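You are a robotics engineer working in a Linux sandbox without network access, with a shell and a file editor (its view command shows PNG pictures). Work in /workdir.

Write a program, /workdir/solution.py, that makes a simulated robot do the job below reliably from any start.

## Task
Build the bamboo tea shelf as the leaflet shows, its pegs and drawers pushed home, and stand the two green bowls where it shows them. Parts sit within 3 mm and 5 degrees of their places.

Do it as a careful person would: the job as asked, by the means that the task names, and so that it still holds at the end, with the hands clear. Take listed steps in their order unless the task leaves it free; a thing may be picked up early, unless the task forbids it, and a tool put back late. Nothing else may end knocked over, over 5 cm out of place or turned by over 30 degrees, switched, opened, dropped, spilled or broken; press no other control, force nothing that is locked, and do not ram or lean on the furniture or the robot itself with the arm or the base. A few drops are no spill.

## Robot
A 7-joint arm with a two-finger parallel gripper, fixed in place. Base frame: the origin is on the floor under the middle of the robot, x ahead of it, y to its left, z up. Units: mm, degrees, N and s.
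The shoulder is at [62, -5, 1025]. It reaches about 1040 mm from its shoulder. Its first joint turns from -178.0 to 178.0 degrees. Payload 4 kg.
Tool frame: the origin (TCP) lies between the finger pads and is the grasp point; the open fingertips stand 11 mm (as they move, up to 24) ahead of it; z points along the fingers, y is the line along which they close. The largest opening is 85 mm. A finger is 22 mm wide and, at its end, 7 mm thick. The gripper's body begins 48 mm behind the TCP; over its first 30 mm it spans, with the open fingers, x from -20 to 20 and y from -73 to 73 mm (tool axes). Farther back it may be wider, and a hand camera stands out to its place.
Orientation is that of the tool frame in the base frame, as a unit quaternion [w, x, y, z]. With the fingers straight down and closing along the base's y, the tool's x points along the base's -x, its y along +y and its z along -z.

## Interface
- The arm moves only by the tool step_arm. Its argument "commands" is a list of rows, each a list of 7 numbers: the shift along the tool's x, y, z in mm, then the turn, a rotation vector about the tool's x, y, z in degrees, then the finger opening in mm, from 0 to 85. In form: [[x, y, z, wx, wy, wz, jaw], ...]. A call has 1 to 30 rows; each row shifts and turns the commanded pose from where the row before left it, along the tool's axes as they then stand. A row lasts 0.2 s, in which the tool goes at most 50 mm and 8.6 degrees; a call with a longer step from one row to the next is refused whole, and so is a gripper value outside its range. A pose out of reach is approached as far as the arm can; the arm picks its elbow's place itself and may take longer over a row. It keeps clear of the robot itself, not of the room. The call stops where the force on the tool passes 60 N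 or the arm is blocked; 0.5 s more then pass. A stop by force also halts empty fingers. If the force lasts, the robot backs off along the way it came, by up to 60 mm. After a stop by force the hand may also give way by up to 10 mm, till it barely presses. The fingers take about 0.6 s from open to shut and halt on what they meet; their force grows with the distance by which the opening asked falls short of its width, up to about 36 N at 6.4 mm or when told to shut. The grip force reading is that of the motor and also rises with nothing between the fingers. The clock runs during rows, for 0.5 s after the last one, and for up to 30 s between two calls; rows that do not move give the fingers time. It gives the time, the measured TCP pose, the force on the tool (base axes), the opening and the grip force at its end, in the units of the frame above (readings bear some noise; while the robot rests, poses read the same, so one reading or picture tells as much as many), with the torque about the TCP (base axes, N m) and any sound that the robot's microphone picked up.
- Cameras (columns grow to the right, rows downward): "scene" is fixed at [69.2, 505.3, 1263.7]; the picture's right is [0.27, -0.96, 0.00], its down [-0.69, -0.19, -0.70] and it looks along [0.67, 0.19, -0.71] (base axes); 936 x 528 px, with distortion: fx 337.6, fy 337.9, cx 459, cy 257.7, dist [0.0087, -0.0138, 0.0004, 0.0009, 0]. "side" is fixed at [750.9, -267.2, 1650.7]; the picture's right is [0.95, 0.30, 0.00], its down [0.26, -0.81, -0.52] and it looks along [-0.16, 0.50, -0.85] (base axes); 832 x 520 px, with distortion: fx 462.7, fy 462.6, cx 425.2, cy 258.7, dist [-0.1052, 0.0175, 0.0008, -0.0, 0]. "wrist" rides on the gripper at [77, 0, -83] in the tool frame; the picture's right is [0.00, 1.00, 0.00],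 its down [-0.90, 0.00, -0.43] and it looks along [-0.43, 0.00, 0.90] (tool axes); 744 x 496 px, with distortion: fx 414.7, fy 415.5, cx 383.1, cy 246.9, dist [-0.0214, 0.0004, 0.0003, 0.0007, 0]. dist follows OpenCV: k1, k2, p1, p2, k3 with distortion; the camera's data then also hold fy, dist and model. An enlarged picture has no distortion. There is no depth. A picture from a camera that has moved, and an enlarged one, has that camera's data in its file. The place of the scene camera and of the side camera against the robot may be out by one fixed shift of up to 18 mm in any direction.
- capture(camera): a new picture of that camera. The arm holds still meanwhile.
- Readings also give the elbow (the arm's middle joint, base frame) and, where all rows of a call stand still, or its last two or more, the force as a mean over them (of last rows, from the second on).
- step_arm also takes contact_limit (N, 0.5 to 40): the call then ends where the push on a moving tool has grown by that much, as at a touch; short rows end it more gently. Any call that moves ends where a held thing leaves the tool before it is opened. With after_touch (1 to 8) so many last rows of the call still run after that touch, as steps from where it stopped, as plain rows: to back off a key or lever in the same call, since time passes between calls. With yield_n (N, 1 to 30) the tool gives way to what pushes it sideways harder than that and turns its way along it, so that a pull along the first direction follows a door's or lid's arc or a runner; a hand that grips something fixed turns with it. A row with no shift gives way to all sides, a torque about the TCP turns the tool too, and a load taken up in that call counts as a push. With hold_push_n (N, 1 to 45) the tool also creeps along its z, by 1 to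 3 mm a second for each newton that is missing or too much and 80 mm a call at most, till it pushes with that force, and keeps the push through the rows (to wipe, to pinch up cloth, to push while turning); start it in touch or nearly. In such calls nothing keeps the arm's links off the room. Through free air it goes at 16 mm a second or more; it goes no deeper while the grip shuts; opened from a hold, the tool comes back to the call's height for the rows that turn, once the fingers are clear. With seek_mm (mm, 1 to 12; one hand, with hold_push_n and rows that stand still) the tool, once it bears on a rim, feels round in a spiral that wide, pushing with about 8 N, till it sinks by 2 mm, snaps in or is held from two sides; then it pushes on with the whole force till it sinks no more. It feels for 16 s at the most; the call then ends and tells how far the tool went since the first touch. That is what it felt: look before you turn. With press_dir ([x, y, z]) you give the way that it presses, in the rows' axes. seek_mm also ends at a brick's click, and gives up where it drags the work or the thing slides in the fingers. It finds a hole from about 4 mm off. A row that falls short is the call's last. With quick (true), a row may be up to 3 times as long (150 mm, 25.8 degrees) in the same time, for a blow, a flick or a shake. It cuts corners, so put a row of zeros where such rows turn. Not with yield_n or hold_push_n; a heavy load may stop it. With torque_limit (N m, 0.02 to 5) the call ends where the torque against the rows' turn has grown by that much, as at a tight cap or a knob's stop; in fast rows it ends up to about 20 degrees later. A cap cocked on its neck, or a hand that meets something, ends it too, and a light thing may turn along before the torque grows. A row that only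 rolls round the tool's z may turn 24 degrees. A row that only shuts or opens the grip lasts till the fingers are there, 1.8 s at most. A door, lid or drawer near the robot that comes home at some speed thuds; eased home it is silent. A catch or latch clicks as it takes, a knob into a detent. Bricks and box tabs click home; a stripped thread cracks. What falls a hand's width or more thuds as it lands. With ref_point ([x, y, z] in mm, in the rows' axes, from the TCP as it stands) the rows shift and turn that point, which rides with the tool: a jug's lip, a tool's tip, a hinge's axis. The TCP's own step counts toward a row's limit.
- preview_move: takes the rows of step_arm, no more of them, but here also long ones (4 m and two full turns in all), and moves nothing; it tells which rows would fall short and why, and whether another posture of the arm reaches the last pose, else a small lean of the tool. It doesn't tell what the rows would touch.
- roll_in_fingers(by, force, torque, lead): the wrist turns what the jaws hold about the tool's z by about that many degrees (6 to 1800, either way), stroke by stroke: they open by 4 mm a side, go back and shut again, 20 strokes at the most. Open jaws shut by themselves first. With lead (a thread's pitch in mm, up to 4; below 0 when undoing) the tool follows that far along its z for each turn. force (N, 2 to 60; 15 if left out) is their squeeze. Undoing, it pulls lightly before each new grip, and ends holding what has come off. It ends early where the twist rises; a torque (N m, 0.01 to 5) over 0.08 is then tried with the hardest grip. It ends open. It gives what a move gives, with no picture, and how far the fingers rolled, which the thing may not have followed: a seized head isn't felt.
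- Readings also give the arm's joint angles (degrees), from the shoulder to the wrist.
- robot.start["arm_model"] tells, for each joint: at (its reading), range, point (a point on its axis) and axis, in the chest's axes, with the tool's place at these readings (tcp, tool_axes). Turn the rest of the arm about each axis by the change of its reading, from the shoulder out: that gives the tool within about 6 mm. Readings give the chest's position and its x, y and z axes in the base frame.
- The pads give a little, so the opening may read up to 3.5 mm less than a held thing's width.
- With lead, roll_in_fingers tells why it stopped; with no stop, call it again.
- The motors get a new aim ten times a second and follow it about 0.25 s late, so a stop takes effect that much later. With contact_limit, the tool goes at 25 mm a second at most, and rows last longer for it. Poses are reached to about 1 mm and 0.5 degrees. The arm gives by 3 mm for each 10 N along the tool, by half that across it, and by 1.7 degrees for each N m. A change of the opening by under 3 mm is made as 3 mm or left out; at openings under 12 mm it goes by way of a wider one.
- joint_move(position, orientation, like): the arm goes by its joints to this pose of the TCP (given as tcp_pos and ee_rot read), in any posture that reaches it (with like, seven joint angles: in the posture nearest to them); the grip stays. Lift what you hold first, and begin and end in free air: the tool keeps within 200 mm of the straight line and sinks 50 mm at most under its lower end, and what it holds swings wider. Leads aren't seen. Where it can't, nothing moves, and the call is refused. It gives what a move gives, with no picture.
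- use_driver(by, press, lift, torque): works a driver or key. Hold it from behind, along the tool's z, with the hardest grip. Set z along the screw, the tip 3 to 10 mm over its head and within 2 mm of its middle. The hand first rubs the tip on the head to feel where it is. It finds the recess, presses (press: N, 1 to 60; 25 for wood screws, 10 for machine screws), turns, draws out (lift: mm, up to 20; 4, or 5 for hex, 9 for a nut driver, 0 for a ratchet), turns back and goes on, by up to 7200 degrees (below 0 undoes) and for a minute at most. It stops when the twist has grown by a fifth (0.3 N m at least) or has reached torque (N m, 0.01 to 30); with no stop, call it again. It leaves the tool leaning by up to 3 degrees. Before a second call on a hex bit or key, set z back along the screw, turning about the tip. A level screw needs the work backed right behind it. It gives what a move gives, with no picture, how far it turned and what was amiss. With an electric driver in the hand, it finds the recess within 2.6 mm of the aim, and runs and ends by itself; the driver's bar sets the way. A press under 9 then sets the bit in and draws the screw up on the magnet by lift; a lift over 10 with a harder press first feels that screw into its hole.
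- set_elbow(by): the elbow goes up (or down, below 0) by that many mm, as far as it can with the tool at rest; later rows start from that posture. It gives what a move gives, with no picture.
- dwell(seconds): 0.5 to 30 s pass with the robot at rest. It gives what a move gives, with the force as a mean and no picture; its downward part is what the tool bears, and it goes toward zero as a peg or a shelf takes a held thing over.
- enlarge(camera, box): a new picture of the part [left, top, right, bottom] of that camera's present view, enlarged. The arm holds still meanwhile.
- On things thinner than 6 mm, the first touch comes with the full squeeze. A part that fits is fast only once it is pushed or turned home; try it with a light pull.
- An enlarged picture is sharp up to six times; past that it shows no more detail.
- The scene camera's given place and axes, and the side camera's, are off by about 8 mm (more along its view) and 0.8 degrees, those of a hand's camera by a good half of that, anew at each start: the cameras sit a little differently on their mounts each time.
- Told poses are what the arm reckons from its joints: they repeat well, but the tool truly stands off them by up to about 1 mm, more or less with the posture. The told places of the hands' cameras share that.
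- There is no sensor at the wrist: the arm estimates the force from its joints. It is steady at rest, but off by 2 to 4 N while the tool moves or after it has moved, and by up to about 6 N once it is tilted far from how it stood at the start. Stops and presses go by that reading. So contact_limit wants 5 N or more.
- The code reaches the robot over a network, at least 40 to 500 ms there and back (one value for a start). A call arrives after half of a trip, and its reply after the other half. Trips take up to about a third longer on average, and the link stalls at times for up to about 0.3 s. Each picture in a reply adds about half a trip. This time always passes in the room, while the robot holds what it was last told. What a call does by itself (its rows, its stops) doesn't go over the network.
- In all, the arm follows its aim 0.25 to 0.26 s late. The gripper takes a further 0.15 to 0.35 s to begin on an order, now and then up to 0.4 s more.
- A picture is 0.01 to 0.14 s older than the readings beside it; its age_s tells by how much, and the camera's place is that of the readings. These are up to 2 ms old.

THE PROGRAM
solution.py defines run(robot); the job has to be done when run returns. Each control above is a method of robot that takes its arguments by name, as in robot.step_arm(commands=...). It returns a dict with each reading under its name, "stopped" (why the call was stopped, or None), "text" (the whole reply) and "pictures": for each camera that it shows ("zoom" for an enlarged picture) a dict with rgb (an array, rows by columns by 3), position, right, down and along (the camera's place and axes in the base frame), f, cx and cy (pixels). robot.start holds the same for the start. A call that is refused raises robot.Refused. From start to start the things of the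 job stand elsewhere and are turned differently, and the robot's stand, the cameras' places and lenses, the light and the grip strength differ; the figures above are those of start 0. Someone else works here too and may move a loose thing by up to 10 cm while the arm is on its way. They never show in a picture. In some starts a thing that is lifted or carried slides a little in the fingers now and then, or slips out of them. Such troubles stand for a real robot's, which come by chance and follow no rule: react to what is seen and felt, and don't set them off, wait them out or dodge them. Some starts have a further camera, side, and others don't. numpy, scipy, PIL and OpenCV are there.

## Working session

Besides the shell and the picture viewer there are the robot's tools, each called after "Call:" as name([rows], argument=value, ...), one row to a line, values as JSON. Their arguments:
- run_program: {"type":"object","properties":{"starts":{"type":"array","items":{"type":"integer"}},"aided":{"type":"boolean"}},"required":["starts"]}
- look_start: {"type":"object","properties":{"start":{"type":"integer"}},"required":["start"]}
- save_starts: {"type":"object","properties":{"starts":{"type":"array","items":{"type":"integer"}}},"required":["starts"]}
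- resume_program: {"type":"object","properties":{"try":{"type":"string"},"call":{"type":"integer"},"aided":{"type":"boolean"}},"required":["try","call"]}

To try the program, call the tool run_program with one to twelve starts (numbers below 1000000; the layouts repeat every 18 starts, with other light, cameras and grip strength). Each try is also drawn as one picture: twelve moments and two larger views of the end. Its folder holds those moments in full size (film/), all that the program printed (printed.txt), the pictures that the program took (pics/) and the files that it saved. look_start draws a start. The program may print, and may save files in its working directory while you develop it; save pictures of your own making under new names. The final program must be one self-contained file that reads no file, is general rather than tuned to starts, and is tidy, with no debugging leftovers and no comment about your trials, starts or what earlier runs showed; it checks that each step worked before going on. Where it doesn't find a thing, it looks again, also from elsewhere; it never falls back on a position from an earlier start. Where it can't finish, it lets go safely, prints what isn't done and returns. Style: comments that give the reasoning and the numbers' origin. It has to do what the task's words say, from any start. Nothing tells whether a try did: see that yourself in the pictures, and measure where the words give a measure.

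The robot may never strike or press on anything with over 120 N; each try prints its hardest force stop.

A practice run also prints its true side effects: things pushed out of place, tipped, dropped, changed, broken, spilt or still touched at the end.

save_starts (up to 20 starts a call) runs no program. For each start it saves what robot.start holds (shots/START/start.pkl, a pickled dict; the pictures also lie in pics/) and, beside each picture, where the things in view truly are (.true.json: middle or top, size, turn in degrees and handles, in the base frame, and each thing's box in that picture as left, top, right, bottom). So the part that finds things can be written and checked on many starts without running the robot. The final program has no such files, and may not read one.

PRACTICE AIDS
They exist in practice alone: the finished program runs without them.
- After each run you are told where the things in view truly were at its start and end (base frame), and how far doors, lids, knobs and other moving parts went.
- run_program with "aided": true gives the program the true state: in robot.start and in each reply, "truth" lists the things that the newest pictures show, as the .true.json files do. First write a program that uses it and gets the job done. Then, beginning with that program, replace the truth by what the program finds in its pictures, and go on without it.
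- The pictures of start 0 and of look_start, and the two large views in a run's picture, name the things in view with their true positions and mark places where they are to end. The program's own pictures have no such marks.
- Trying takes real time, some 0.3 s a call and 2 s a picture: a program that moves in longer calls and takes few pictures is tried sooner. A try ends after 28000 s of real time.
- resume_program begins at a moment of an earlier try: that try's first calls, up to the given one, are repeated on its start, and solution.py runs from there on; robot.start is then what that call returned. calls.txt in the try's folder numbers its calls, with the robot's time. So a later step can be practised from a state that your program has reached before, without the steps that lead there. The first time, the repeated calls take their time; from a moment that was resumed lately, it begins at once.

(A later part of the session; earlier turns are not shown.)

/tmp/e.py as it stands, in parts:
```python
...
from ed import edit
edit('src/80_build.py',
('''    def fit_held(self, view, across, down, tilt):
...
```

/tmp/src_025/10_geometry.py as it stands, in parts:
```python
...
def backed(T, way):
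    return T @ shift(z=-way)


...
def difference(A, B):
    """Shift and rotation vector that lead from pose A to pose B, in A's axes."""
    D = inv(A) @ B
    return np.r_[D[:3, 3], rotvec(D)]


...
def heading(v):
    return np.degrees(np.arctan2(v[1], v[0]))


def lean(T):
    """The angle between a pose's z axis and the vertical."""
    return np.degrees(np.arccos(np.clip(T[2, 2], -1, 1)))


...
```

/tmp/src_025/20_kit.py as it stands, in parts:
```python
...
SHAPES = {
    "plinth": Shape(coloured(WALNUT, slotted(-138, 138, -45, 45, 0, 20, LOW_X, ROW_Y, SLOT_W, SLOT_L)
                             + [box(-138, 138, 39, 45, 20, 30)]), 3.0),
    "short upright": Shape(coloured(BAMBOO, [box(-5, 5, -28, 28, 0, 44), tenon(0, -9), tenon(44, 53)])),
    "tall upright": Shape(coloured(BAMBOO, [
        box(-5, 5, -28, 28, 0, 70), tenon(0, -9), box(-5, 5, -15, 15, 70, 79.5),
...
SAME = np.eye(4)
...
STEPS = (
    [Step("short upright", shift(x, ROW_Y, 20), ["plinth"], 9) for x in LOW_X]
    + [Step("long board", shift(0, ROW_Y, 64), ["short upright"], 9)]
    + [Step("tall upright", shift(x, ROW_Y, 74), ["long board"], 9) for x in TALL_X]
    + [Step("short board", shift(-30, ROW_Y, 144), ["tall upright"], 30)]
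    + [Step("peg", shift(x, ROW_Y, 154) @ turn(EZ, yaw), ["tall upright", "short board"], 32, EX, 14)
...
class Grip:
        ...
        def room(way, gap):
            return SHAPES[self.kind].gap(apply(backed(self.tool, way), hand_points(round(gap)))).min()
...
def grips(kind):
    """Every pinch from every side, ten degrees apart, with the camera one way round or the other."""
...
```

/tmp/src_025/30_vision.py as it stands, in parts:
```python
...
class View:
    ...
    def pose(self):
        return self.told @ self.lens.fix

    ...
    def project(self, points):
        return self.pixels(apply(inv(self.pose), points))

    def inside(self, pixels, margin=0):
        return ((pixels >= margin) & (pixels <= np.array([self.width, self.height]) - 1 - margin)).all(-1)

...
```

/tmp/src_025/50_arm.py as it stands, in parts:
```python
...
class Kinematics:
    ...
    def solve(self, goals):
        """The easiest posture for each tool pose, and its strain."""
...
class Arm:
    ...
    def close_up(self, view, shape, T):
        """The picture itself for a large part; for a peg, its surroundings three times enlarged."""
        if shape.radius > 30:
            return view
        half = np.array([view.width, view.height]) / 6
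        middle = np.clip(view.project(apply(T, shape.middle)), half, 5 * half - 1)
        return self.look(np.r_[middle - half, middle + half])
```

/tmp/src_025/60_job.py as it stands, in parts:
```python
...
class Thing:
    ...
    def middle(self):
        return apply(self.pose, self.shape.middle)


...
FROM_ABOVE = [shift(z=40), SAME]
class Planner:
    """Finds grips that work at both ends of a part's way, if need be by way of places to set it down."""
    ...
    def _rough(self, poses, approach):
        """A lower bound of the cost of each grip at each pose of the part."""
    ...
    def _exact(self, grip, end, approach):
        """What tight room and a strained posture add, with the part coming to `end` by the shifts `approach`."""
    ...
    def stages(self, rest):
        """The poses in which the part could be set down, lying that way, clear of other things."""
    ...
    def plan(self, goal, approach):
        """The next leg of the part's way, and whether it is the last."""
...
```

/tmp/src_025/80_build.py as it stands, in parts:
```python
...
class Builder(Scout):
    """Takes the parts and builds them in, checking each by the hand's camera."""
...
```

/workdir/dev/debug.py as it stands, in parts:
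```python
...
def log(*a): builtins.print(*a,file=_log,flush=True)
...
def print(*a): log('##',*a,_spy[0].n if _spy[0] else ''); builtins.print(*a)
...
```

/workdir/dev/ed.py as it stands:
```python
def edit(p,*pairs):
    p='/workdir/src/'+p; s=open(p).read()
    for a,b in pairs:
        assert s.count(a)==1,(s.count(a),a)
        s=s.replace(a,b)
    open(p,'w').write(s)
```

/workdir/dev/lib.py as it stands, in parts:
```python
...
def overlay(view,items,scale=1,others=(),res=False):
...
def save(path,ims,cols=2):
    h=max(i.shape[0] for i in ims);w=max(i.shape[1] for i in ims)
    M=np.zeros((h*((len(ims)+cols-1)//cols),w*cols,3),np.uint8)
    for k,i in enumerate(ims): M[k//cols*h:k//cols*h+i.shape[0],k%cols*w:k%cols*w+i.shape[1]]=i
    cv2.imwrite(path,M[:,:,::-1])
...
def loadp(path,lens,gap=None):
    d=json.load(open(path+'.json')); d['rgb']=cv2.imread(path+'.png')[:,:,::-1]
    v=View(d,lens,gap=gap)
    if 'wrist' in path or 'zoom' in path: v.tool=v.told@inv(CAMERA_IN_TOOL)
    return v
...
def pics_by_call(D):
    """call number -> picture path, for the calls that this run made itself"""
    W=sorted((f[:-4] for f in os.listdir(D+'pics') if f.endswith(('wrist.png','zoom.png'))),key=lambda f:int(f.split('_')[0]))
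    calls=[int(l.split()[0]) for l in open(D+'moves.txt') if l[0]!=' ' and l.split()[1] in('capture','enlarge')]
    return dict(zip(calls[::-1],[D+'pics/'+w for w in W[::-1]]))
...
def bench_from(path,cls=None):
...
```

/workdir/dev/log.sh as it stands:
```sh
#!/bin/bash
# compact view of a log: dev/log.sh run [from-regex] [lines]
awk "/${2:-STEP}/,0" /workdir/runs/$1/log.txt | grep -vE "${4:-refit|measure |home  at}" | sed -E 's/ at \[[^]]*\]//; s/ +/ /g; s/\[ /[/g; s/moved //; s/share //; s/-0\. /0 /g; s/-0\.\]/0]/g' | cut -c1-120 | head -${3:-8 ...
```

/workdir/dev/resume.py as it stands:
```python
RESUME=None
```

```bash
cd /workdir; sed -i "s#edit('src/#edit('#" /tmp/e.py; cat >> /tmp/e.py <<'EOF'
edit('50_arm.py',('if shape.radius > 30:','if shape is not SHAPES["peg"]:'))
EOF
python3 /tmp/e.py; cat >> dev/debug.py <<'EOF'
_fh=Builder.follow_held
def _fh2(self,view):
    r=_fh(self,view); d=difference(self.in_hand,r[1])
    if np.linalg.norm(d[:3])>3 or np.linalg.norm(d[3:])>5 or r[0]<0.75: log('   FOLLOW',self.held.kind,round(r[0],2),np.round(d,1),self.arm.robot.n)
    return r
Builder.follow_held=_fh2
EOF
dev/build.sh dev/debug.py dev/resume.py dev/exp5.py; nproc; free -g | head -2
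```

```text
built
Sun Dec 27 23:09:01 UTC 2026
2
               total        used        free      shared  buff/cache   available
Mem:               3           0           3           0           0           3
```

Call:
run_program(starts=[18,19,20,21])

```text
start 18: the program ran to its end; ended at 1026 s after 643 calls; force stops 0; side effects: none; picture: runs/026_start18/film.png
truly, at the start (base frame, mm): shelf plinth middle [503.0, 373.0, 745.0], turned -25.0 degrees; short upright middle [260.0, 571.0, 770.0], turned -45.0 degrees; short upright middle [293.0, 539.0, 770.0], turned -45.0 degrees; short upright middle [325.0, 506.0, 770.0], turned -45.0 degrees; tall upright middle [195.0, 636.0, 793.0], turned -45.0 degrees; tall upright middle [228.0, 604.0, 793.0], turned -45.0 degrees; long shelf board middle [612.0, 185.0, 751.0], turned 47.0 degrees; short shelf board middle [646.0, 93.0, 751.0], turned 47.0 degrees; locking peg middle [172.0, 483.0, 746.0], turned -119.0 degrees; small tea drawer middle [727.0, -20.0, 759.0], turned -15.0 degrees; locking peg middle [239.0, 473.0, 746.0], turned -88.0 degrees; small tea drawer middle [881.0, 172.0, 754.0], turned 137.0 degrees; celadon tea bowl middle [272.0, 726.0, 754.0], turned -55.0 degrees; celadon tea bowl middle [415.0, 599.0, 754.0], turned 121.0 degrees; second shelf parts board middle [680.0, 123.0, 738.0], turned -43.0 degrees
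truly, at the end (base frame, mm): shelf plinth middle [504.0, 373.0, 745.0], turned -25.0 degrees; short upright middle [508.0, 381.0, 772.0], turned 155.0 degrees; short upright middle [404.0, 430.0, 772.0], turned -25.0 degrees; short upright middle [612.0, 333.0, 772.0], turned -24.0 degrees; tall upright middle [535.0, 368.0, 849.0], turned -25.0 degrees; tall upright middle [426.0, 418.0, 849.0], turned 155.0 degrees; long shelf board middle [508.0, 381.0, 799.0], turned -25.0 degrees; short shelf board middle [481.0, 393.0, 879.0], turned -25.0 degrees; locking peg middle [532.0, 369.0, 892.0], turned 155.0 degrees; small tea drawer middle [453.0, 398.0, 771.0], turned -25.0 degrees; locking peg middle [429.0, 418.0, 892.0], turned -25.0 degrees; small tea drawer middle [556.0, 349.0, 771.0], turned -25.0 degrees; celadon tea bowl middle [480.0, 393.0, 900.0], turned -149.0 degrees; celadon tea bowl middle [589.0, 346.0, 820.0], turned 150.0 degrees; shelf leaflet middle [756.0, 519.0, 863.0], turned -32.0 degrees
The tea shelf is built and the bowls stand on it.

start 19: the program ran to its end; ended at 1474 s after 879 calls; force stops 0; side effects: none; picture: runs/026_start19/film.png
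truly, at the start (base frame, mm): shelf plinth middle [520.0, -42.0, 745.0], turned -91.0 degrees; short upright middle [488.0, 270.0, 770.0], turned -90.0 degrees; short upright middle [488.0, 224.0, 770.0], turned -90.0 degrees; short upright middle [488.0, 178.0, 770.0], turned -90.0 degrees; tall upright middle [488.0, 362.0, 793.0], turned -90.0 degrees; tall upright middle [488.0, 316.0, 793.0], turned -90.0 degrees; long shelf board middle [448.0, -254.0, 751.0], turned 4.0 degrees; short shelf board middle [409.0, -345.0, 751.0], turned 4.0 degrees; locking peg middle [350.0, 288.0, 746.0], turned 122.0 degrees; small tea drawer middle [390.0, -481.0, 759.0], turned 92.0 degrees; locking peg middle [352.0, 124.0, 743.0], turned 71.0 degrees; small tea drawer middle [596.0, -454.0, 759.0], turned 101.0 degrees; celadon tea bowl middle [639.0, 299.0, 750.0], turned -14.0 degrees; celadon tea bowl middle [683.0, 143.0, 746.0], turned 22.0 degrees; second shelf parts board middle [454.0, -345.0, 738.0], turned -86.0 degrees
truly, at the end (base frame, mm): shelf plinth middle [520.0, -42.0, 745.0], turned -91.0 degrees; short upright middle [533.0, 73.0, 772.0], turned 89.0 degrees; short upright middle [530.0, -41.0, 772.0], turned 89.0 degrees; short upright middle [527.0, -156.0, 772.0], turned 89.0 degrees; tall upright middle [532.0, 49.0, 849.0], turned 89.0 degrees; tall upright middle [530.0, -71.0, 849.0], turned 89.0 degrees; long shelf board middle [531.0, -41.0, 799.0], turned -91.0 degrees; short shelf board middle [531.0, -11.0, 879.0], turned 89.0 degrees; locking peg middle [533.0, 47.0, 892.0], turned -91.0 degrees; small tea drawer middle [523.0, 16.0, 771.0], turned -91.0 degrees; locking peg middle [530.0, -68.0, 892.0], turned 88.0 degrees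; small tea drawer middle [521.0, -98.0, 771.0], turned -91.0 degrees; celadon tea bowl middle [533.0, -10.0, 900.0], turned -75.0 degrees; celadon tea bowl middle [529.0, -130.0, 820.0], turned -78.0 degrees; shelf leaflet middle [805.0, -125.0, 863.0], turned -87.0 degrees
Trouble: the part left the fingers.
The short upright has slipped out of the fingers.
Trouble: the part left the fingers.
The tall upright has slipped out of the fingers.
Trouble: the part left the fingers.
The peg has slipped out of the fingers.
Trouble: the peg does not go in.
Trouble: the peg has moved in the fingers, so that the hand has no room.
The tea shelf is built and the bowls stand on it.

start 20: the program ran to its end; ended at 1381 s after 621 calls; force stops 0; side effects: none; picture: runs/026_start20/film.png
truly, at the start (base frame, mm): shelf plinth middle [467.0, -209.0, 745.0], turned -100.0 degrees; short upright middle [438.0, 120.0, 770.0], turned -90.0 degrees; short upright middle [438.0, 74.0, 770.0], turned -90.0 degrees; short upright middle [438.0, 28.0, 770.0], turned -90.0 degrees; tall upright middle [438.0, 212.0, 793.0], turned -90.0 degrees; tall upright middle [438.0, 166.0, 793.0], turned -90.0 degrees; long shelf board middle [432.0, -416.0, 751.0], turned -1.0 degrees; short shelf board middle [385.0, -503.0, 751.0], turned -1.0 degrees; locking peg middle [324.0, 129.0, 746.0], turned -5.0 degrees; small tea drawer middle [293.0, -633.0, 759.0], turned -115.0 degrees; locking peg middle [293.0, 10.0, 746.0], turned 102.0 degrees; small tea drawer middle [665.0, -563.0, 751.0], turned -139.0 degrees; celadon tea bowl middle [665.0, 177.0, 746.0], turned -80.0 degrees; celadon tea bowl middle [595.0, -30.0, 746.0], turned 118.0 degrees; second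 shelf parts board middle [430.0, -508.0, 738.0], turned -91.0 degrees
truly, at the end (base frame, mm): shelf plinth middle [467.0, -209.0, 745.0], turned -100.0 degrees; short upright middle [497.0, -97.0, 772.0], turned 80.0 degrees; short upright middle [458.0, -324.0, 772.0], turned 80.0 degrees; short upright middle [477.0, -211.0, 772.0], turned 81.0 degrees; tall upright middle [493.0, -122.0, 849.0], turned 80.0 degrees; tall upright middle [473.0, -240.0, 849.0], turned 80.0 degrees; long shelf board middle [478.0, -210.0, 799.0], turned -100.0 degrees; short shelf board middle [483.0, -181.0, 879.0], turned 80.0 degrees; locking peg middle [493.0, -125.0, 892.0], turned -100.0 degrees; small tea drawer middle [479.0, -152.0, 771.0], turned -100.0 degrees; locking peg middle [474.0, -237.0, 892.0], turned 80.0 degrees; small tea drawer middle [665.0, -563.0, 751.0], turned -139.0 degrees; celadon tea bowl middle [665.0, 177.0, 746.0], turned -80.0 degrees; celadon tea bowl middle [595.0, -30.0, 746.0], turned 118.0 degrees
Trouble: no drawer can be taken.
Trouble: no drawer can be taken.
Trouble: no drawer can be taken.
Trouble: no drawer can be taken.
Trouble: no drawer can be taken.
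Trouble: no drawer can be taken.
Trouble: no drawer can be taken.
Trouble: no drawer can be taken.
Trouble: no drawer can be taken.
Trouble: no drawer can be taken.
Not done: drawer, bowl, bowl.

start 21: the program ran to its end; ended at 1401 s after 739 calls; force stops 0; side effects: none; picture: runs/026_start21/film.png
truly, at the start (base frame, mm): shelf plinth middle [534.0, 334.0, 745.0], turned -44.0 degrees; short upright middle [296.0, 536.0, 770.0], turned -45.0 degrees; short upright middle [328.0, 503.0, 770.0], turned -45.0 degrees; short upright middle [361.0, 471.0, 770.0], turned -45.0 degrees; tall upright middle [231.0, 601.0, 793.0], turned -45.0 degrees; tall upright middle [263.0, 568.0, 793.0], turned -45.0 degrees; long shelf board middle [658.0, 159.0, 751.0], turned 45.0 degrees; short shelf board middle [689.0, 65.0, 751.0], turned 45.0 degrees; locking peg middle [209.0, 455.0, 746.0], turned 25.0 degrees; small tea drawer middle [728.0, -95.0, 759.0], turned 79.0 degrees; locking peg middle [290.0, 360.0, 746.0], turned -118.0 degrees; small tea drawer middle [846.0, 204.0, 755.0], turned 134.0 degrees; celadon tea bowl middle [458.0, 716.0, 746.0], turned 164.0 degrees; celadon tea bowl middle [439.0, 507.0, 754.0], turned -67.0 degrees; first shelf parts board middle [289.0, 529.0, 739.0], turned -45.0 degrees; shelf leaflet middle [671.0, 535.0, 863.0], turned -48.0 degrees
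truly, at the end (base frame, mm): shelf plinth middle [534.0, 334.0, 745.0], turned -44.0 degrees; short upright middle [541.0, 342.0, 772.0], turned 137.0 degrees; short upright middle [458.0, 421.0, 772.0], turned -44.0 degrees; short upright middle [625.0, 262.0, 772.0], turned 137.0 degrees; tall upright middle [563.0, 322.0, 849.0], turned -44.0 degrees; tall upright middle [477.0, 404.0, 849.0], turned -44.0 degrees; long shelf board middle [542.0, 342.0, 799.0], turned -44.0 degrees; short shelf board middle [520.0, 363.0, 879.0], turned -43.0 degrees; locking peg middle [479.0, 402.0, 892.0], turned -43.0 degrees; small tea drawer middle [493.0, 376.0, 771.0], turned -43.0 degrees; locking peg middle [561.0, 324.0, 892.0], turned 136.0 degrees; small tea drawer middle [577.0, 296.0, 771.0], turned -44.0 degrees; celadon tea bowl middle [521.0, 364.0, 900.0], turned 124.0 degrees; celadon tea bowl middle [605.0, 282.0, 820.0], turned 139.0 degrees; shelf leaflet middle [671.0, 535.0, 863.0], turned -48.0 degrees
Trouble: the part left the fingers.
The long board has slipped out of the fingers.
Trouble: the fingers met something on the way to the drawer.
Trouble: the drawer, or something next to it, is not where it was.
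The tea shelf is built and the bowls stand on it.
```

```bash
cd /workdir; dev/log.sh 026_start20 'STEP 10' 60 'refit|measure |home  at|way_left|frame' | head -30; cat dev/lib.py; ls runs/026_start20
```

```text
STEP 10 drawer 520 t 513
## Trouble: no drawer can be taken. 520
INSPECT 521
 MEASURE peg [0.1 0.6 -0.2 1.1 -0.9 -0.7]
 MEASURE peg [-0.1 -0.3 -0.4 -0.8 0.5 -0.2]
 MEASURE drawer [-0.5 -0.4 0.1 -0.2 0.2 -0.1]
 after inspect: done [0, 1, 2, 3, 4, 5, 6, 7, 8, 9] lost []
STEP 10 drawer 531 t 552
## Trouble: no drawer can be taken. 531
INSPECT 532
 MEASURE peg [0.1 0.5 -0.1 1. -0.9 -0.7]
 MEASURE peg [-0.2 -0.4 -0.3 -1.2 0.8 0. ]
 MEASURE drawer [-0.6 -0.1 0.3 0.2 0. 0.1]
 after inspect: done [0, 1, 2, 3, 4, 5, 6, 7, 8, 9] lost []
STEP 10 drawer 542 t 591
## Trouble: no drawer can be taken. 542
INSPECT 543
 MEASURE peg [0.2 0.6 -0.3 0.8 -1.2 -0.7]
 MEASURE peg [-0.1 -0.3 -0.2 -1. 0.8 -0.1]
 MEASURE drawer [-0.3 0 0.3 0.3 -0.3 0.1]
 after inspect: done [0, 1, 2, 3, 4, 5, 6, 7, 8, 9] lost []
STEP 10 drawer 553 t 629
## Trouble: no drawer can be taken. 553
INSPECT 554
 MEASURE peg [0. 0.7 -0.1 1.4 -1.2 -0.9]
 MEASURE peg [-0.1 -0.3 -0.4 -0.7 0.5 0.1]
 MEASURE drawer [-0.4 -0.1 0.1 0.2 -0.2 0.1]
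 after inspect: done [0, 1, 2, 3, 4, 5, 6, 7, 8, 9] lost []
STEP 10 drawer 564 t 670
## Trouble: no drawer can be taken. 564
import glob,pickle,sys
for f in sorted(glob.glob('/workdir/src/*.py')): exec(compile(open(f).read(),f,'exec'),globals())
def q2T(q,p): return pose(Rotation.from_quat([q[1],q[2],q[3],q[0]]).as_matrix(),p)
def loadv(path,lens,gap=85):
    pic,tr,p,q=pickle.load(open(path+'.pkl','rb'))
    return View(pic,lens,q2T(q,p),gap)
def overlay(view,items,scale=1,others=(),res=False):
    im=cv2.resize(view.rgb,None,fx=scale,fy=scale,interpolation=cv2.INTER_CUBIC)
    for k,(sh,T) in enumerate(items):
        e=Edges(view,sh,T,list(others)+[(s,t,0.0) for j,(s,t) in enumerate(items) if j!=k],4)
        if not e.count: continue
        for a,w in zip(e.at,e.weight):
            c=((a+0.5)*scale-0.5)*16
            cv2.circle(im,(int(c[0]),int(c[1])),14,(255,0,0) if w>0.5 else (0,120,255),-1,cv2.LINE_AA,4)
    return im
def save(path,ims,cols=2):
    h=max(i.shape[0] for i in ims);w=max(i.shape[1] for i in ims)
    M=np.zeros((h*((len(ims)+cols-1)//cols),w*cols,3),np.uint8)
    for k,i in enumerate(ims): M[k//cols*h:k//cols*h+i.shape[0],k%cols*w:k%cols*w+i.shape[1]]=i
    cv2.imwrite(path,M[:,:,::-1])
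np.set_printoptions(precision=2,suppress=True,linewidth=160)
import json
def loadp(path,lens,gap=None):
    d=json.load(open(path+'.json')); d['rgb']=cv2.imread(path+'.png')[:,:,::-1]
    v=View(d,lens,gap=gap)
    if 'wrist' in path or 'zoom' in path: v.tool=v.told@inv(CAMERA_IN_TOOL)
    return v
def rectify(v,T,u0,u1,w0,w1,s=8,grid=5):
    """plane z=0 of T, x right, y up"""
    U,W=np.meshgrid(np.arange(u0,u1,1/s),np.arange(w1,w0,-1/s))
    P=apply(T,np.c_[U.ravel(),W.ravel(),np.zeros(U.size)])
    im=v.sample(v.rgb,v.project(P).reshape(U.shape+(2,))).copy()
    for u in range(int(np.ceil(u0/grid))*grid,int(u1),grid):
        for w in range(int(np.ceil(w0/grid))*grid,int(w1),grid):
            c=(int((u-u0)*s),int((w1-w)*s)); cv2.circle(im,c,1,(255,0,0) if (u%10==0 and w%10==0) else (0,0,255),-1)
    for w in range(int(np.ceil(w0/10))*10,int(w1),10): cv2.putText(im,str(w),(0,int((w1-w)*s)+4),0,0.45,(255,255,255))
    return im
import os
KIND={'shelf plinth':'plinth','short upright':'short upright','tall upright':'tall upright','long shelf board':'long board','short shelf board':'short board','locking peg':'peg','small tea drawer':'drawer','celadon tea bowl':'bowl'}
def survey(s,run='012',fixed=True):
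    D=f'/workdir/runs/{run}_start{s}/'
    fix,P,truth=pickle.load(open(D+'state.pkl','rb')); L=Lens()
    if fixed: L.fix=fix
    W=sorted(f[:-4] for f in os.listdir(D+'pics') if f.endswith('wrist.png'))
    return [loadp(D+'pics/'+w,L,85) for w in W],P,truth
def true_things(truth):
    return [(KIND[t['name']],shift(*t['centre'])@turn(EZ,t['yaw'])@shift(*-SHAPES[KIND[t['name']]].middle),t['tilt']) for t in truth if t['name'] in KIND]
STARTS=[0,2,4,6,7,8,13,16,17]
def pics_by_call(D):
    """call number -> picture path, for the calls that this run made itself"""
    W=sorted((f[:-4] for f in os.listdir(D+'pics') if f.endswith(('wrist.png','zoom.png'))),key=lambda f:int(f.split('_')[0]))
    calls=[int(l.split()[0]) for l in open(D+'moves.txt') if l[0]!=' ' and l.split()[1] in('capture','enlarge')]
    return dict(zip(calls[::-1],[D+'pics/'+w for w in W[::-1]]))
class Dummy: pass
def bench_from(path,cls=None):
    d=pickle.load(open(path,'rb')); B=object.__new__(cls or Job); B.arm=Dummy(); B.arm.lens=Lens(); B.arm.kinematics=object.__new__(Kinematics); B.arm.kinematics.__dict__.update(d['kin'])
    B.arm.lens.fix,B.arm.lens.cast,B.table,B.arm.aim,B.arm.jaw,B.arm.gap=d['fix'],d['cast'],d['table'],d['aim'],d['jaw'],85
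    B.things=[];B.sway=d.get('sway',0);B.lying=None;B.held=None;B.failed=[];B.done=[]
    for kind,T,place,lost in d['things']:
        t=Thing(kind,pose(Rotation.from_matrix(T[:3,:3]).as_matrix(),T[:3,3])); t.lost=lost
        if place is not None: t.place=SAME if kind=='plinth' else next(s.place for s in STEPS if s.kind==kind and np.allclose(s.place,place))
        B.things.append(t)
    B.plinth=B.things[0]; return B
calls.txt
film
film.png
fits
log.txt
moves.txt
pics
printed.txt
solution.py
state0.pkl
state1.pkl
state10.pkl
state2.pkl
state3.pkl
state4.pkl
state5.pkl
state6.pkl
state7.pkl
state8.pkl
state9.pkl
state_i521.pkl
state_i532.pkl
state_i543.pkl
state_i554.pkl
state_i565.pkl
state_i576.pkl
state_i587.pkl
state_i598.pkl
state_i609.pkl
truths.pkl
```

View /workdir/runs/026_start20/film.png

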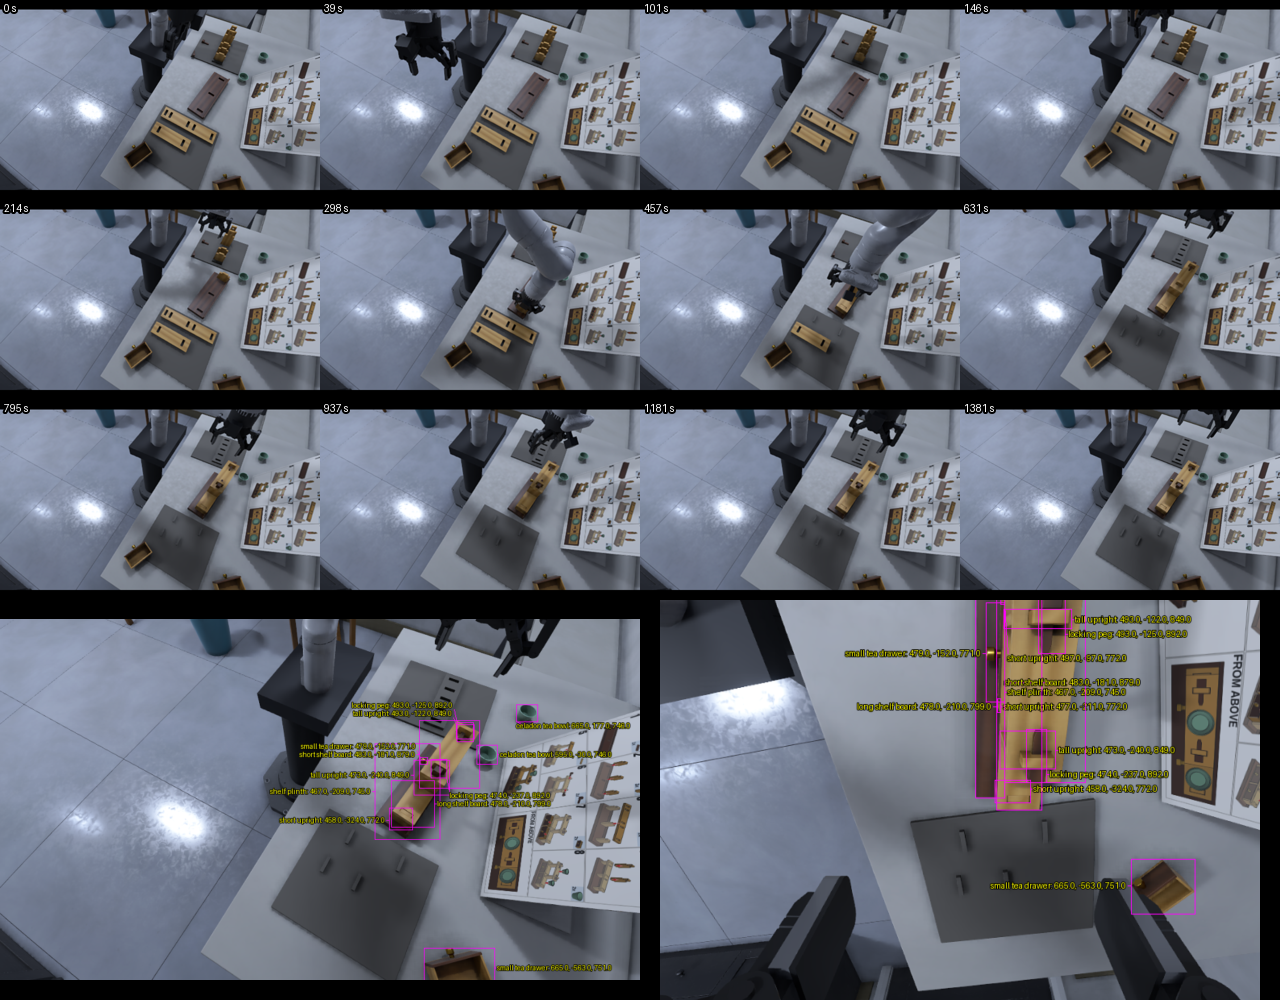

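```bash
cd /workdir; cat > /tmp/t.py <<'EOF'
exec(open('/workdir/dev/lib.py').read())
import time
B=bench_from('/workdir/runs/026_start20/state10.pkl')
for t in B.things: print(t.kind,np.round(t.middle),round(heading(t.pose[:3,0])),round(lean(t.pose)),t.place is not None,t.lost)
th=[t for t in B.things if t.kind=='drawer' and t.place is None][0]
P=Planner(B,th); st=STEPS[10]
t0=time.time(); print(P.plan(B.plinth.pose@st.place,st.approach),time.time()-t0)
r=P._rough([th.pose],FROM_ABOVE)[:,0]; G=grips('drawer')
n=0
for g in np.argsort(r):
    if not G[g].fits: continue
    tool=th.pose@G[g].tool
    print(round(r[g],1),G[g].width,np.round(G[g].tool[:3,3]),round(180-lean(tool)),np.round(tool[:3,0],1),P._exact(G[g],th.pose,FROM_ABOVE),[round(B.room(backed(tool,w),G[g].opening,th),1) for w in (0,30,80)],B.arm.kinematics.solve([tool])[1])
    n+=1
    if n>12: break
print(len(P.stages(SAME)))
EOF
python3 /tmp/t.py; grep survey runs/026_start*/log.txt
```

```text
plinth [ 467. -209.  746.] -100 0 True False
leaflet [ 759. -183.  868.] -85 0 False False
long board [ 477. -211.  800.] -100 0 True False
short board [ 482. -181.  880.] -100 0 True False
tall upright [ 493. -122.  850.] -100 0 True False
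tall upright [ 472. -241.  850.] -100 0 True False
drawer [ 479. -151.  773.] -100 0 True False
drawer [ 677. -576.  749.] -139 179 False False
short upright [ 457. -324.  773.] -100 0 True False
short upright [497. -97. 773.] -100 0 True False
short upright [ 477. -211.  773.] -100 0 True False
bowl [665. 177. 746.] 17 2 False False
bowl [595. -31. 747.] 30 1 False False
peg [ 492. -126.  893.] -100 0 True False
peg [ 473. -237.  893.] 80 1 True False
rack [429. 120. 740.] -90 0 False False
mat [ 430. -510.  735.] -91 0 False False
(None, False) 26.388291358947754
inf 56 [23.  0. 21.] 10 [-0.7 -0.6 -0.2] inf [np.float64(1.6), 30.0, 30.0] [inf]
inf 56 [23.  0. 21.] 10 [-0.7 -0.6 -0.2] inf [np.float64(-0.7), np.float64(28.9), 30.0] [inf]
inf 56 [25.  0. 13.] 10 [-0.7 -0.6 -0.2] 0.0 [np.float64(9.5), 30.0, 30.0] [inf]
inf 56 [25.  0. 13.] 10 [-0.7 -0.6 -0.2] 0.0 [np.float64(7.2), 30.0, 30.0] [inf]
inf 56 [23.  0. 21.] 10 [0.7 0.6 0.2] inf [np.float64(1.6), 30.0, 30.0] [inf]
inf 56 [23.  0. 21.] 10 [0.7 0.6 0.2] inf [np.float64(-0.7), np.float64(28.9), 30.0] [inf]
inf 56 [25.  0. 13.] 10 [0.7 0.6 0.2] 0.0 [np.float64(9.5), 30.0, 30.0] [inf]
inf 56 [25.  0. 13.] 10 [0.7 0.6 0.2] 0.0 [np.float64(7.2), 30.0, 30.0] [inf]
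inf 56 [25.  0. 21.] 20 [-0.7 -0.6 -0.3] inf [np.float64(0.1), np.float64(28.3), 30.0] [inf]
inf 56 [25.  0. 21.] 20 [-0.7 -0.6 -0.3] inf [np.float64(-2.1), np.float64(26.1), 30.0] [inf]
inf 56 [27.  0. 13.] 20 [-0.7 -0.6 -0.3] 0.0935016813562773 [np.float64(7.6), 30.0, 30.0] [inf]
inf 56 [27.  0. 13.] 20 [-0.7 -0.6 -0.3] 0.0935016813562773 [np.float64(5.4), 30.0, 30.0] [inf]
inf 56 [25.  0. 21.] 20 [0.7 0.6 0.3] inf [np.float64(0.1), np.float64(28.3), 30.0] [inf]
108
runs/026_start18/log.txt:   fit015 survey drawing at [704.3 434.4 734.9] moved [-1.7 -0.9 -7.   0.   0.2  0.2] share 0.99 n 602 pic 9
runs/026_start18/log.txt:survey 51 MB 537 64 [-6.98 -1.58  8.33  0.26  0.2  -0.29] ['leaflet', 'rack', 'mat']
runs/026_start19/log.txt:   fit015 survey drawing at [ 707.1 -129.6  733.8] moved [ 0.7 -1.2  6.7  0.1 -0.2 -0.1] share 0.99 n 1076 pic 9
runs/026_start19/log.txt:survey 51 MB 530 72 [-2.86  0.31 -7.29  0.36  0.11 -0.19] ['leaflet', 'rack', 'mat']
runs/026_start20/log.txt:   fit015 survey drawing at [ 661.2 -191.   734.6] moved [-0.9 -0.3 -1.   0.1 -0.1  0. ] share 0.99 n 1517 pic 3
runs/026_start20/log.txt:survey 99 MB 581 113 [-0.69 -4.53  1.34 -0.1  -0.56 -0.35] ['leaflet', 'rack', 'mat']
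runs/026_start21/log.txt:   fit015 survey drawing at [601.  469.8 736. ] moved [ 0.3 -1.5 -0.9 -0.1 -0.2 -0. ] share 0.99 n 1345 pic 10
runs/026_start21/log.txt:survey 52 MB 548 73 [ 0.4  -4.9   1.01  0.56 -0.19 -0.36] ['leaflet', 'rack', 'mat']/workdir/src/60_job.py:85: RuntimeWarning: invalid value encountered in scalar subtract
  return max(0, strain.max() - kinematics.guess(tool[None])[0]) + (4 - room) / 6
```

```bash
cd /workdir; grep -E 'SEARCH|drawer' runs/026_start20/log.txt | head -20 | cut -c1-170; cat > /tmp/t.py <<'EOF'
exec(open('/workdir/dev/lib.py').read())
D='/workdir/runs/026_start20/'
B=bench_from(D+'state0.pkl'); P=pics_by_call(D)
th=[t for t in B.things if t.kind=='drawer' and t.middle[0]>600][0]
ims=[]
for c,p in sorted(P.items()):
    if c>99: break
    v=loadp(p,B.arm.lens,85); px=v.project(th.middle)
    print(c,np.round(v.pose[:3,3]),np.round(px),v.inside(px))
    if v.inside(px,-20) and c>45: ims.append(overlay(v,[(th.shape,th.pose)]))
save('/tmp/m.png',ims[:6],2)
EOF
python3 /tmp/t.py
```

```text
  SEARCH 63 [('drawer', None)]
   fit029 fitted drawer at [ 300.2 -637.3  738.3] moved [ 0.3  0.1  1.8 -0.  -0.9  0. ] share 0.89 n 1226 pic 75
  SEARCH 99 [('drawer', (array([ 677., -576.,  749.]), 179))]
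STEP 9 drawer 470 t 424
  PICK drawer [ 293. -633.  760.] cost 5.9 grip [  0. -42.  38.] 14 [ 0. -1.  0.] lean 1 0 470
   fit226 fitted drawer at [ 300.4 -637.5  736. ] moved [ 0.   0.4 -2.3 -0.9  0.5 -0.2] share 0.84 n 838 pic 474
   fit227 fitted drawer at [ 300.9 -636.9  736.3] moved [-0.8  0.2  0.3  0.  -0.  -0. ] share 0.84 n 838 pic 477
   FOLLOW drawer 0.75 [ 0.3 -0.2 -0.2 -0.4 -0.5 -0.2] 489
   FOLLOW drawer 0.74 [ 0.6 -0.2 -0.3 -0.4 -0.5 -0.4] 494
   fit279 way_left drawer at [ 486.7 -156.3  751. ] moved [ 2.1  0.3  0.   0.  -0.1 -0.4] share 0.42 n 307 pic 506
   fit280 way_left drawer at [ 482.1 -153.6  751.9] moved [ 0.3  0.3  1.  -0.1  0.7  0.1] share 0.30 n 462 pic 506
   fit281 way_left drawer at [ 477.2 -153.1  749.8] moved [ 0.6  0.4 -1.2 -1.9 -1.5 -0. ] share 0.26 n 441 pic 506
   fit282 way_left drawer at [ 472.8 -150.6  748.6] moved [-1.1  0.6 -2.3 -0.3 -0.2  0.2] share 0.16 n 422 pic 506
   fit283 way_left drawer at [ 467.6 -149.6  748.9] moved [-1.2  0.3 -2.1  0.9 -0.2  0.6] share 0.25 n 436 pic 506
   fit284 way_left drawer at [ 462.  -148.9  748.7] moved [-0.9 -0.3 -2.2  1.2 -0.1  0. ] share 0.33 n 451 pic 506
   fit285 way_left drawer at [ 458.1 -148.2  748.8] moved [-0.9  0.7 -2.2  2.3 -0.1  0.2] share 0.41 n 562 pic 506
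   fit286 way_left drawer at [ 452.4 -147.4  748.6] moved [-0.8 -0.  -2.4  2.2 -0.1  0. ] share 0.56 n 586 pic 506
   fit287 way_left drawer at [ 446.3 -146.4  748.4] moved [-0.7 -1.3 -2.5  0.5 -0.1 -0.1] share 0.88 n 643 pic 506
   fit288 way_left drawer at [ 446.2 -146.4  748.5] moved [-0.7  3.7 -2.5  0.5 -0.1 -0.1] share 0.88 n 643 pic 506
   fit289 way_left drawer at [ 440.  -145.1  748.4] moved [-0.9  2.3 -2.5 -1.5  0.   0. ] share 0.53 n 641 pic 506
3 [ 418. -349. 1190.] [395. -75.] False
6 [ 526. -140. 1189.] [742.  10.] True
9 [ 526.  141. 1188.] [1049.  282.] False
12 [ 417.  351. 1189.] [1139.  592.] False
15 [ 521.  218. 1189.] [1101.  395.] False
18 [ 685.  168. 1189.] [1035.  420.] False
21 [ 691. -138. 1188.] [795. 182.] False
24 [ 561. -426. 1188.] [435.  72.] True
27 [ 328. -623. 1187.] [ 81. 132.] True
30 [ 181. -534. 1188.] [-24.  65.] False
33 [ 131. -404. 1188.] [-36. -55.] False
36 [ 329. -268. 1189.] [ 406. -182.] False
39 [ 446. -332.  986.] [-320. -459.] False
42 [ 481. -210. 1018.] [ 879. -136.] False
45 [488. -86. 988.] [655. 552.] False
48 [ 610. -232.  975.] [1110. -366.] False
51 [ 470. -200. 1019.] [  32. -174.] False
54 [ 476.  186. 1070.] [1149.  359.] False
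57 [ 373.  159. 1070.] [1150.  259.] False
60 [ 403.   56. 1070.] [1145.   25.] False
63 [ 504.   84. 1070.] [1150.  172.] False
66 [ 520.  222. 1189.] [1090.  394.] False
69 [ 684.  170. 1188.] [1039.  421.] False
72 [ 692. -134. 1189.] [792. 181.] False
75 [ 563. -423. 1189.] [437.  76.] True
78 [ 332. -622. 1189.] [ 85. 132.] True
81 [ 184. -534. 1189.] [-19.  62.] False
84 [ 132. -404. 1190.] [-28. -53.] False
87 [ 331. -267. 1189.] [ 409. -180.] False
90 [ 629. -460. 1071.] [473. 109.] True
93 [ 548. -392. 1070.] [484. -26.] False
96 [ 480. -474. 1070.] [303. -27.] False
99 [ 560. -542. 1070.] [314. 108.] True
```

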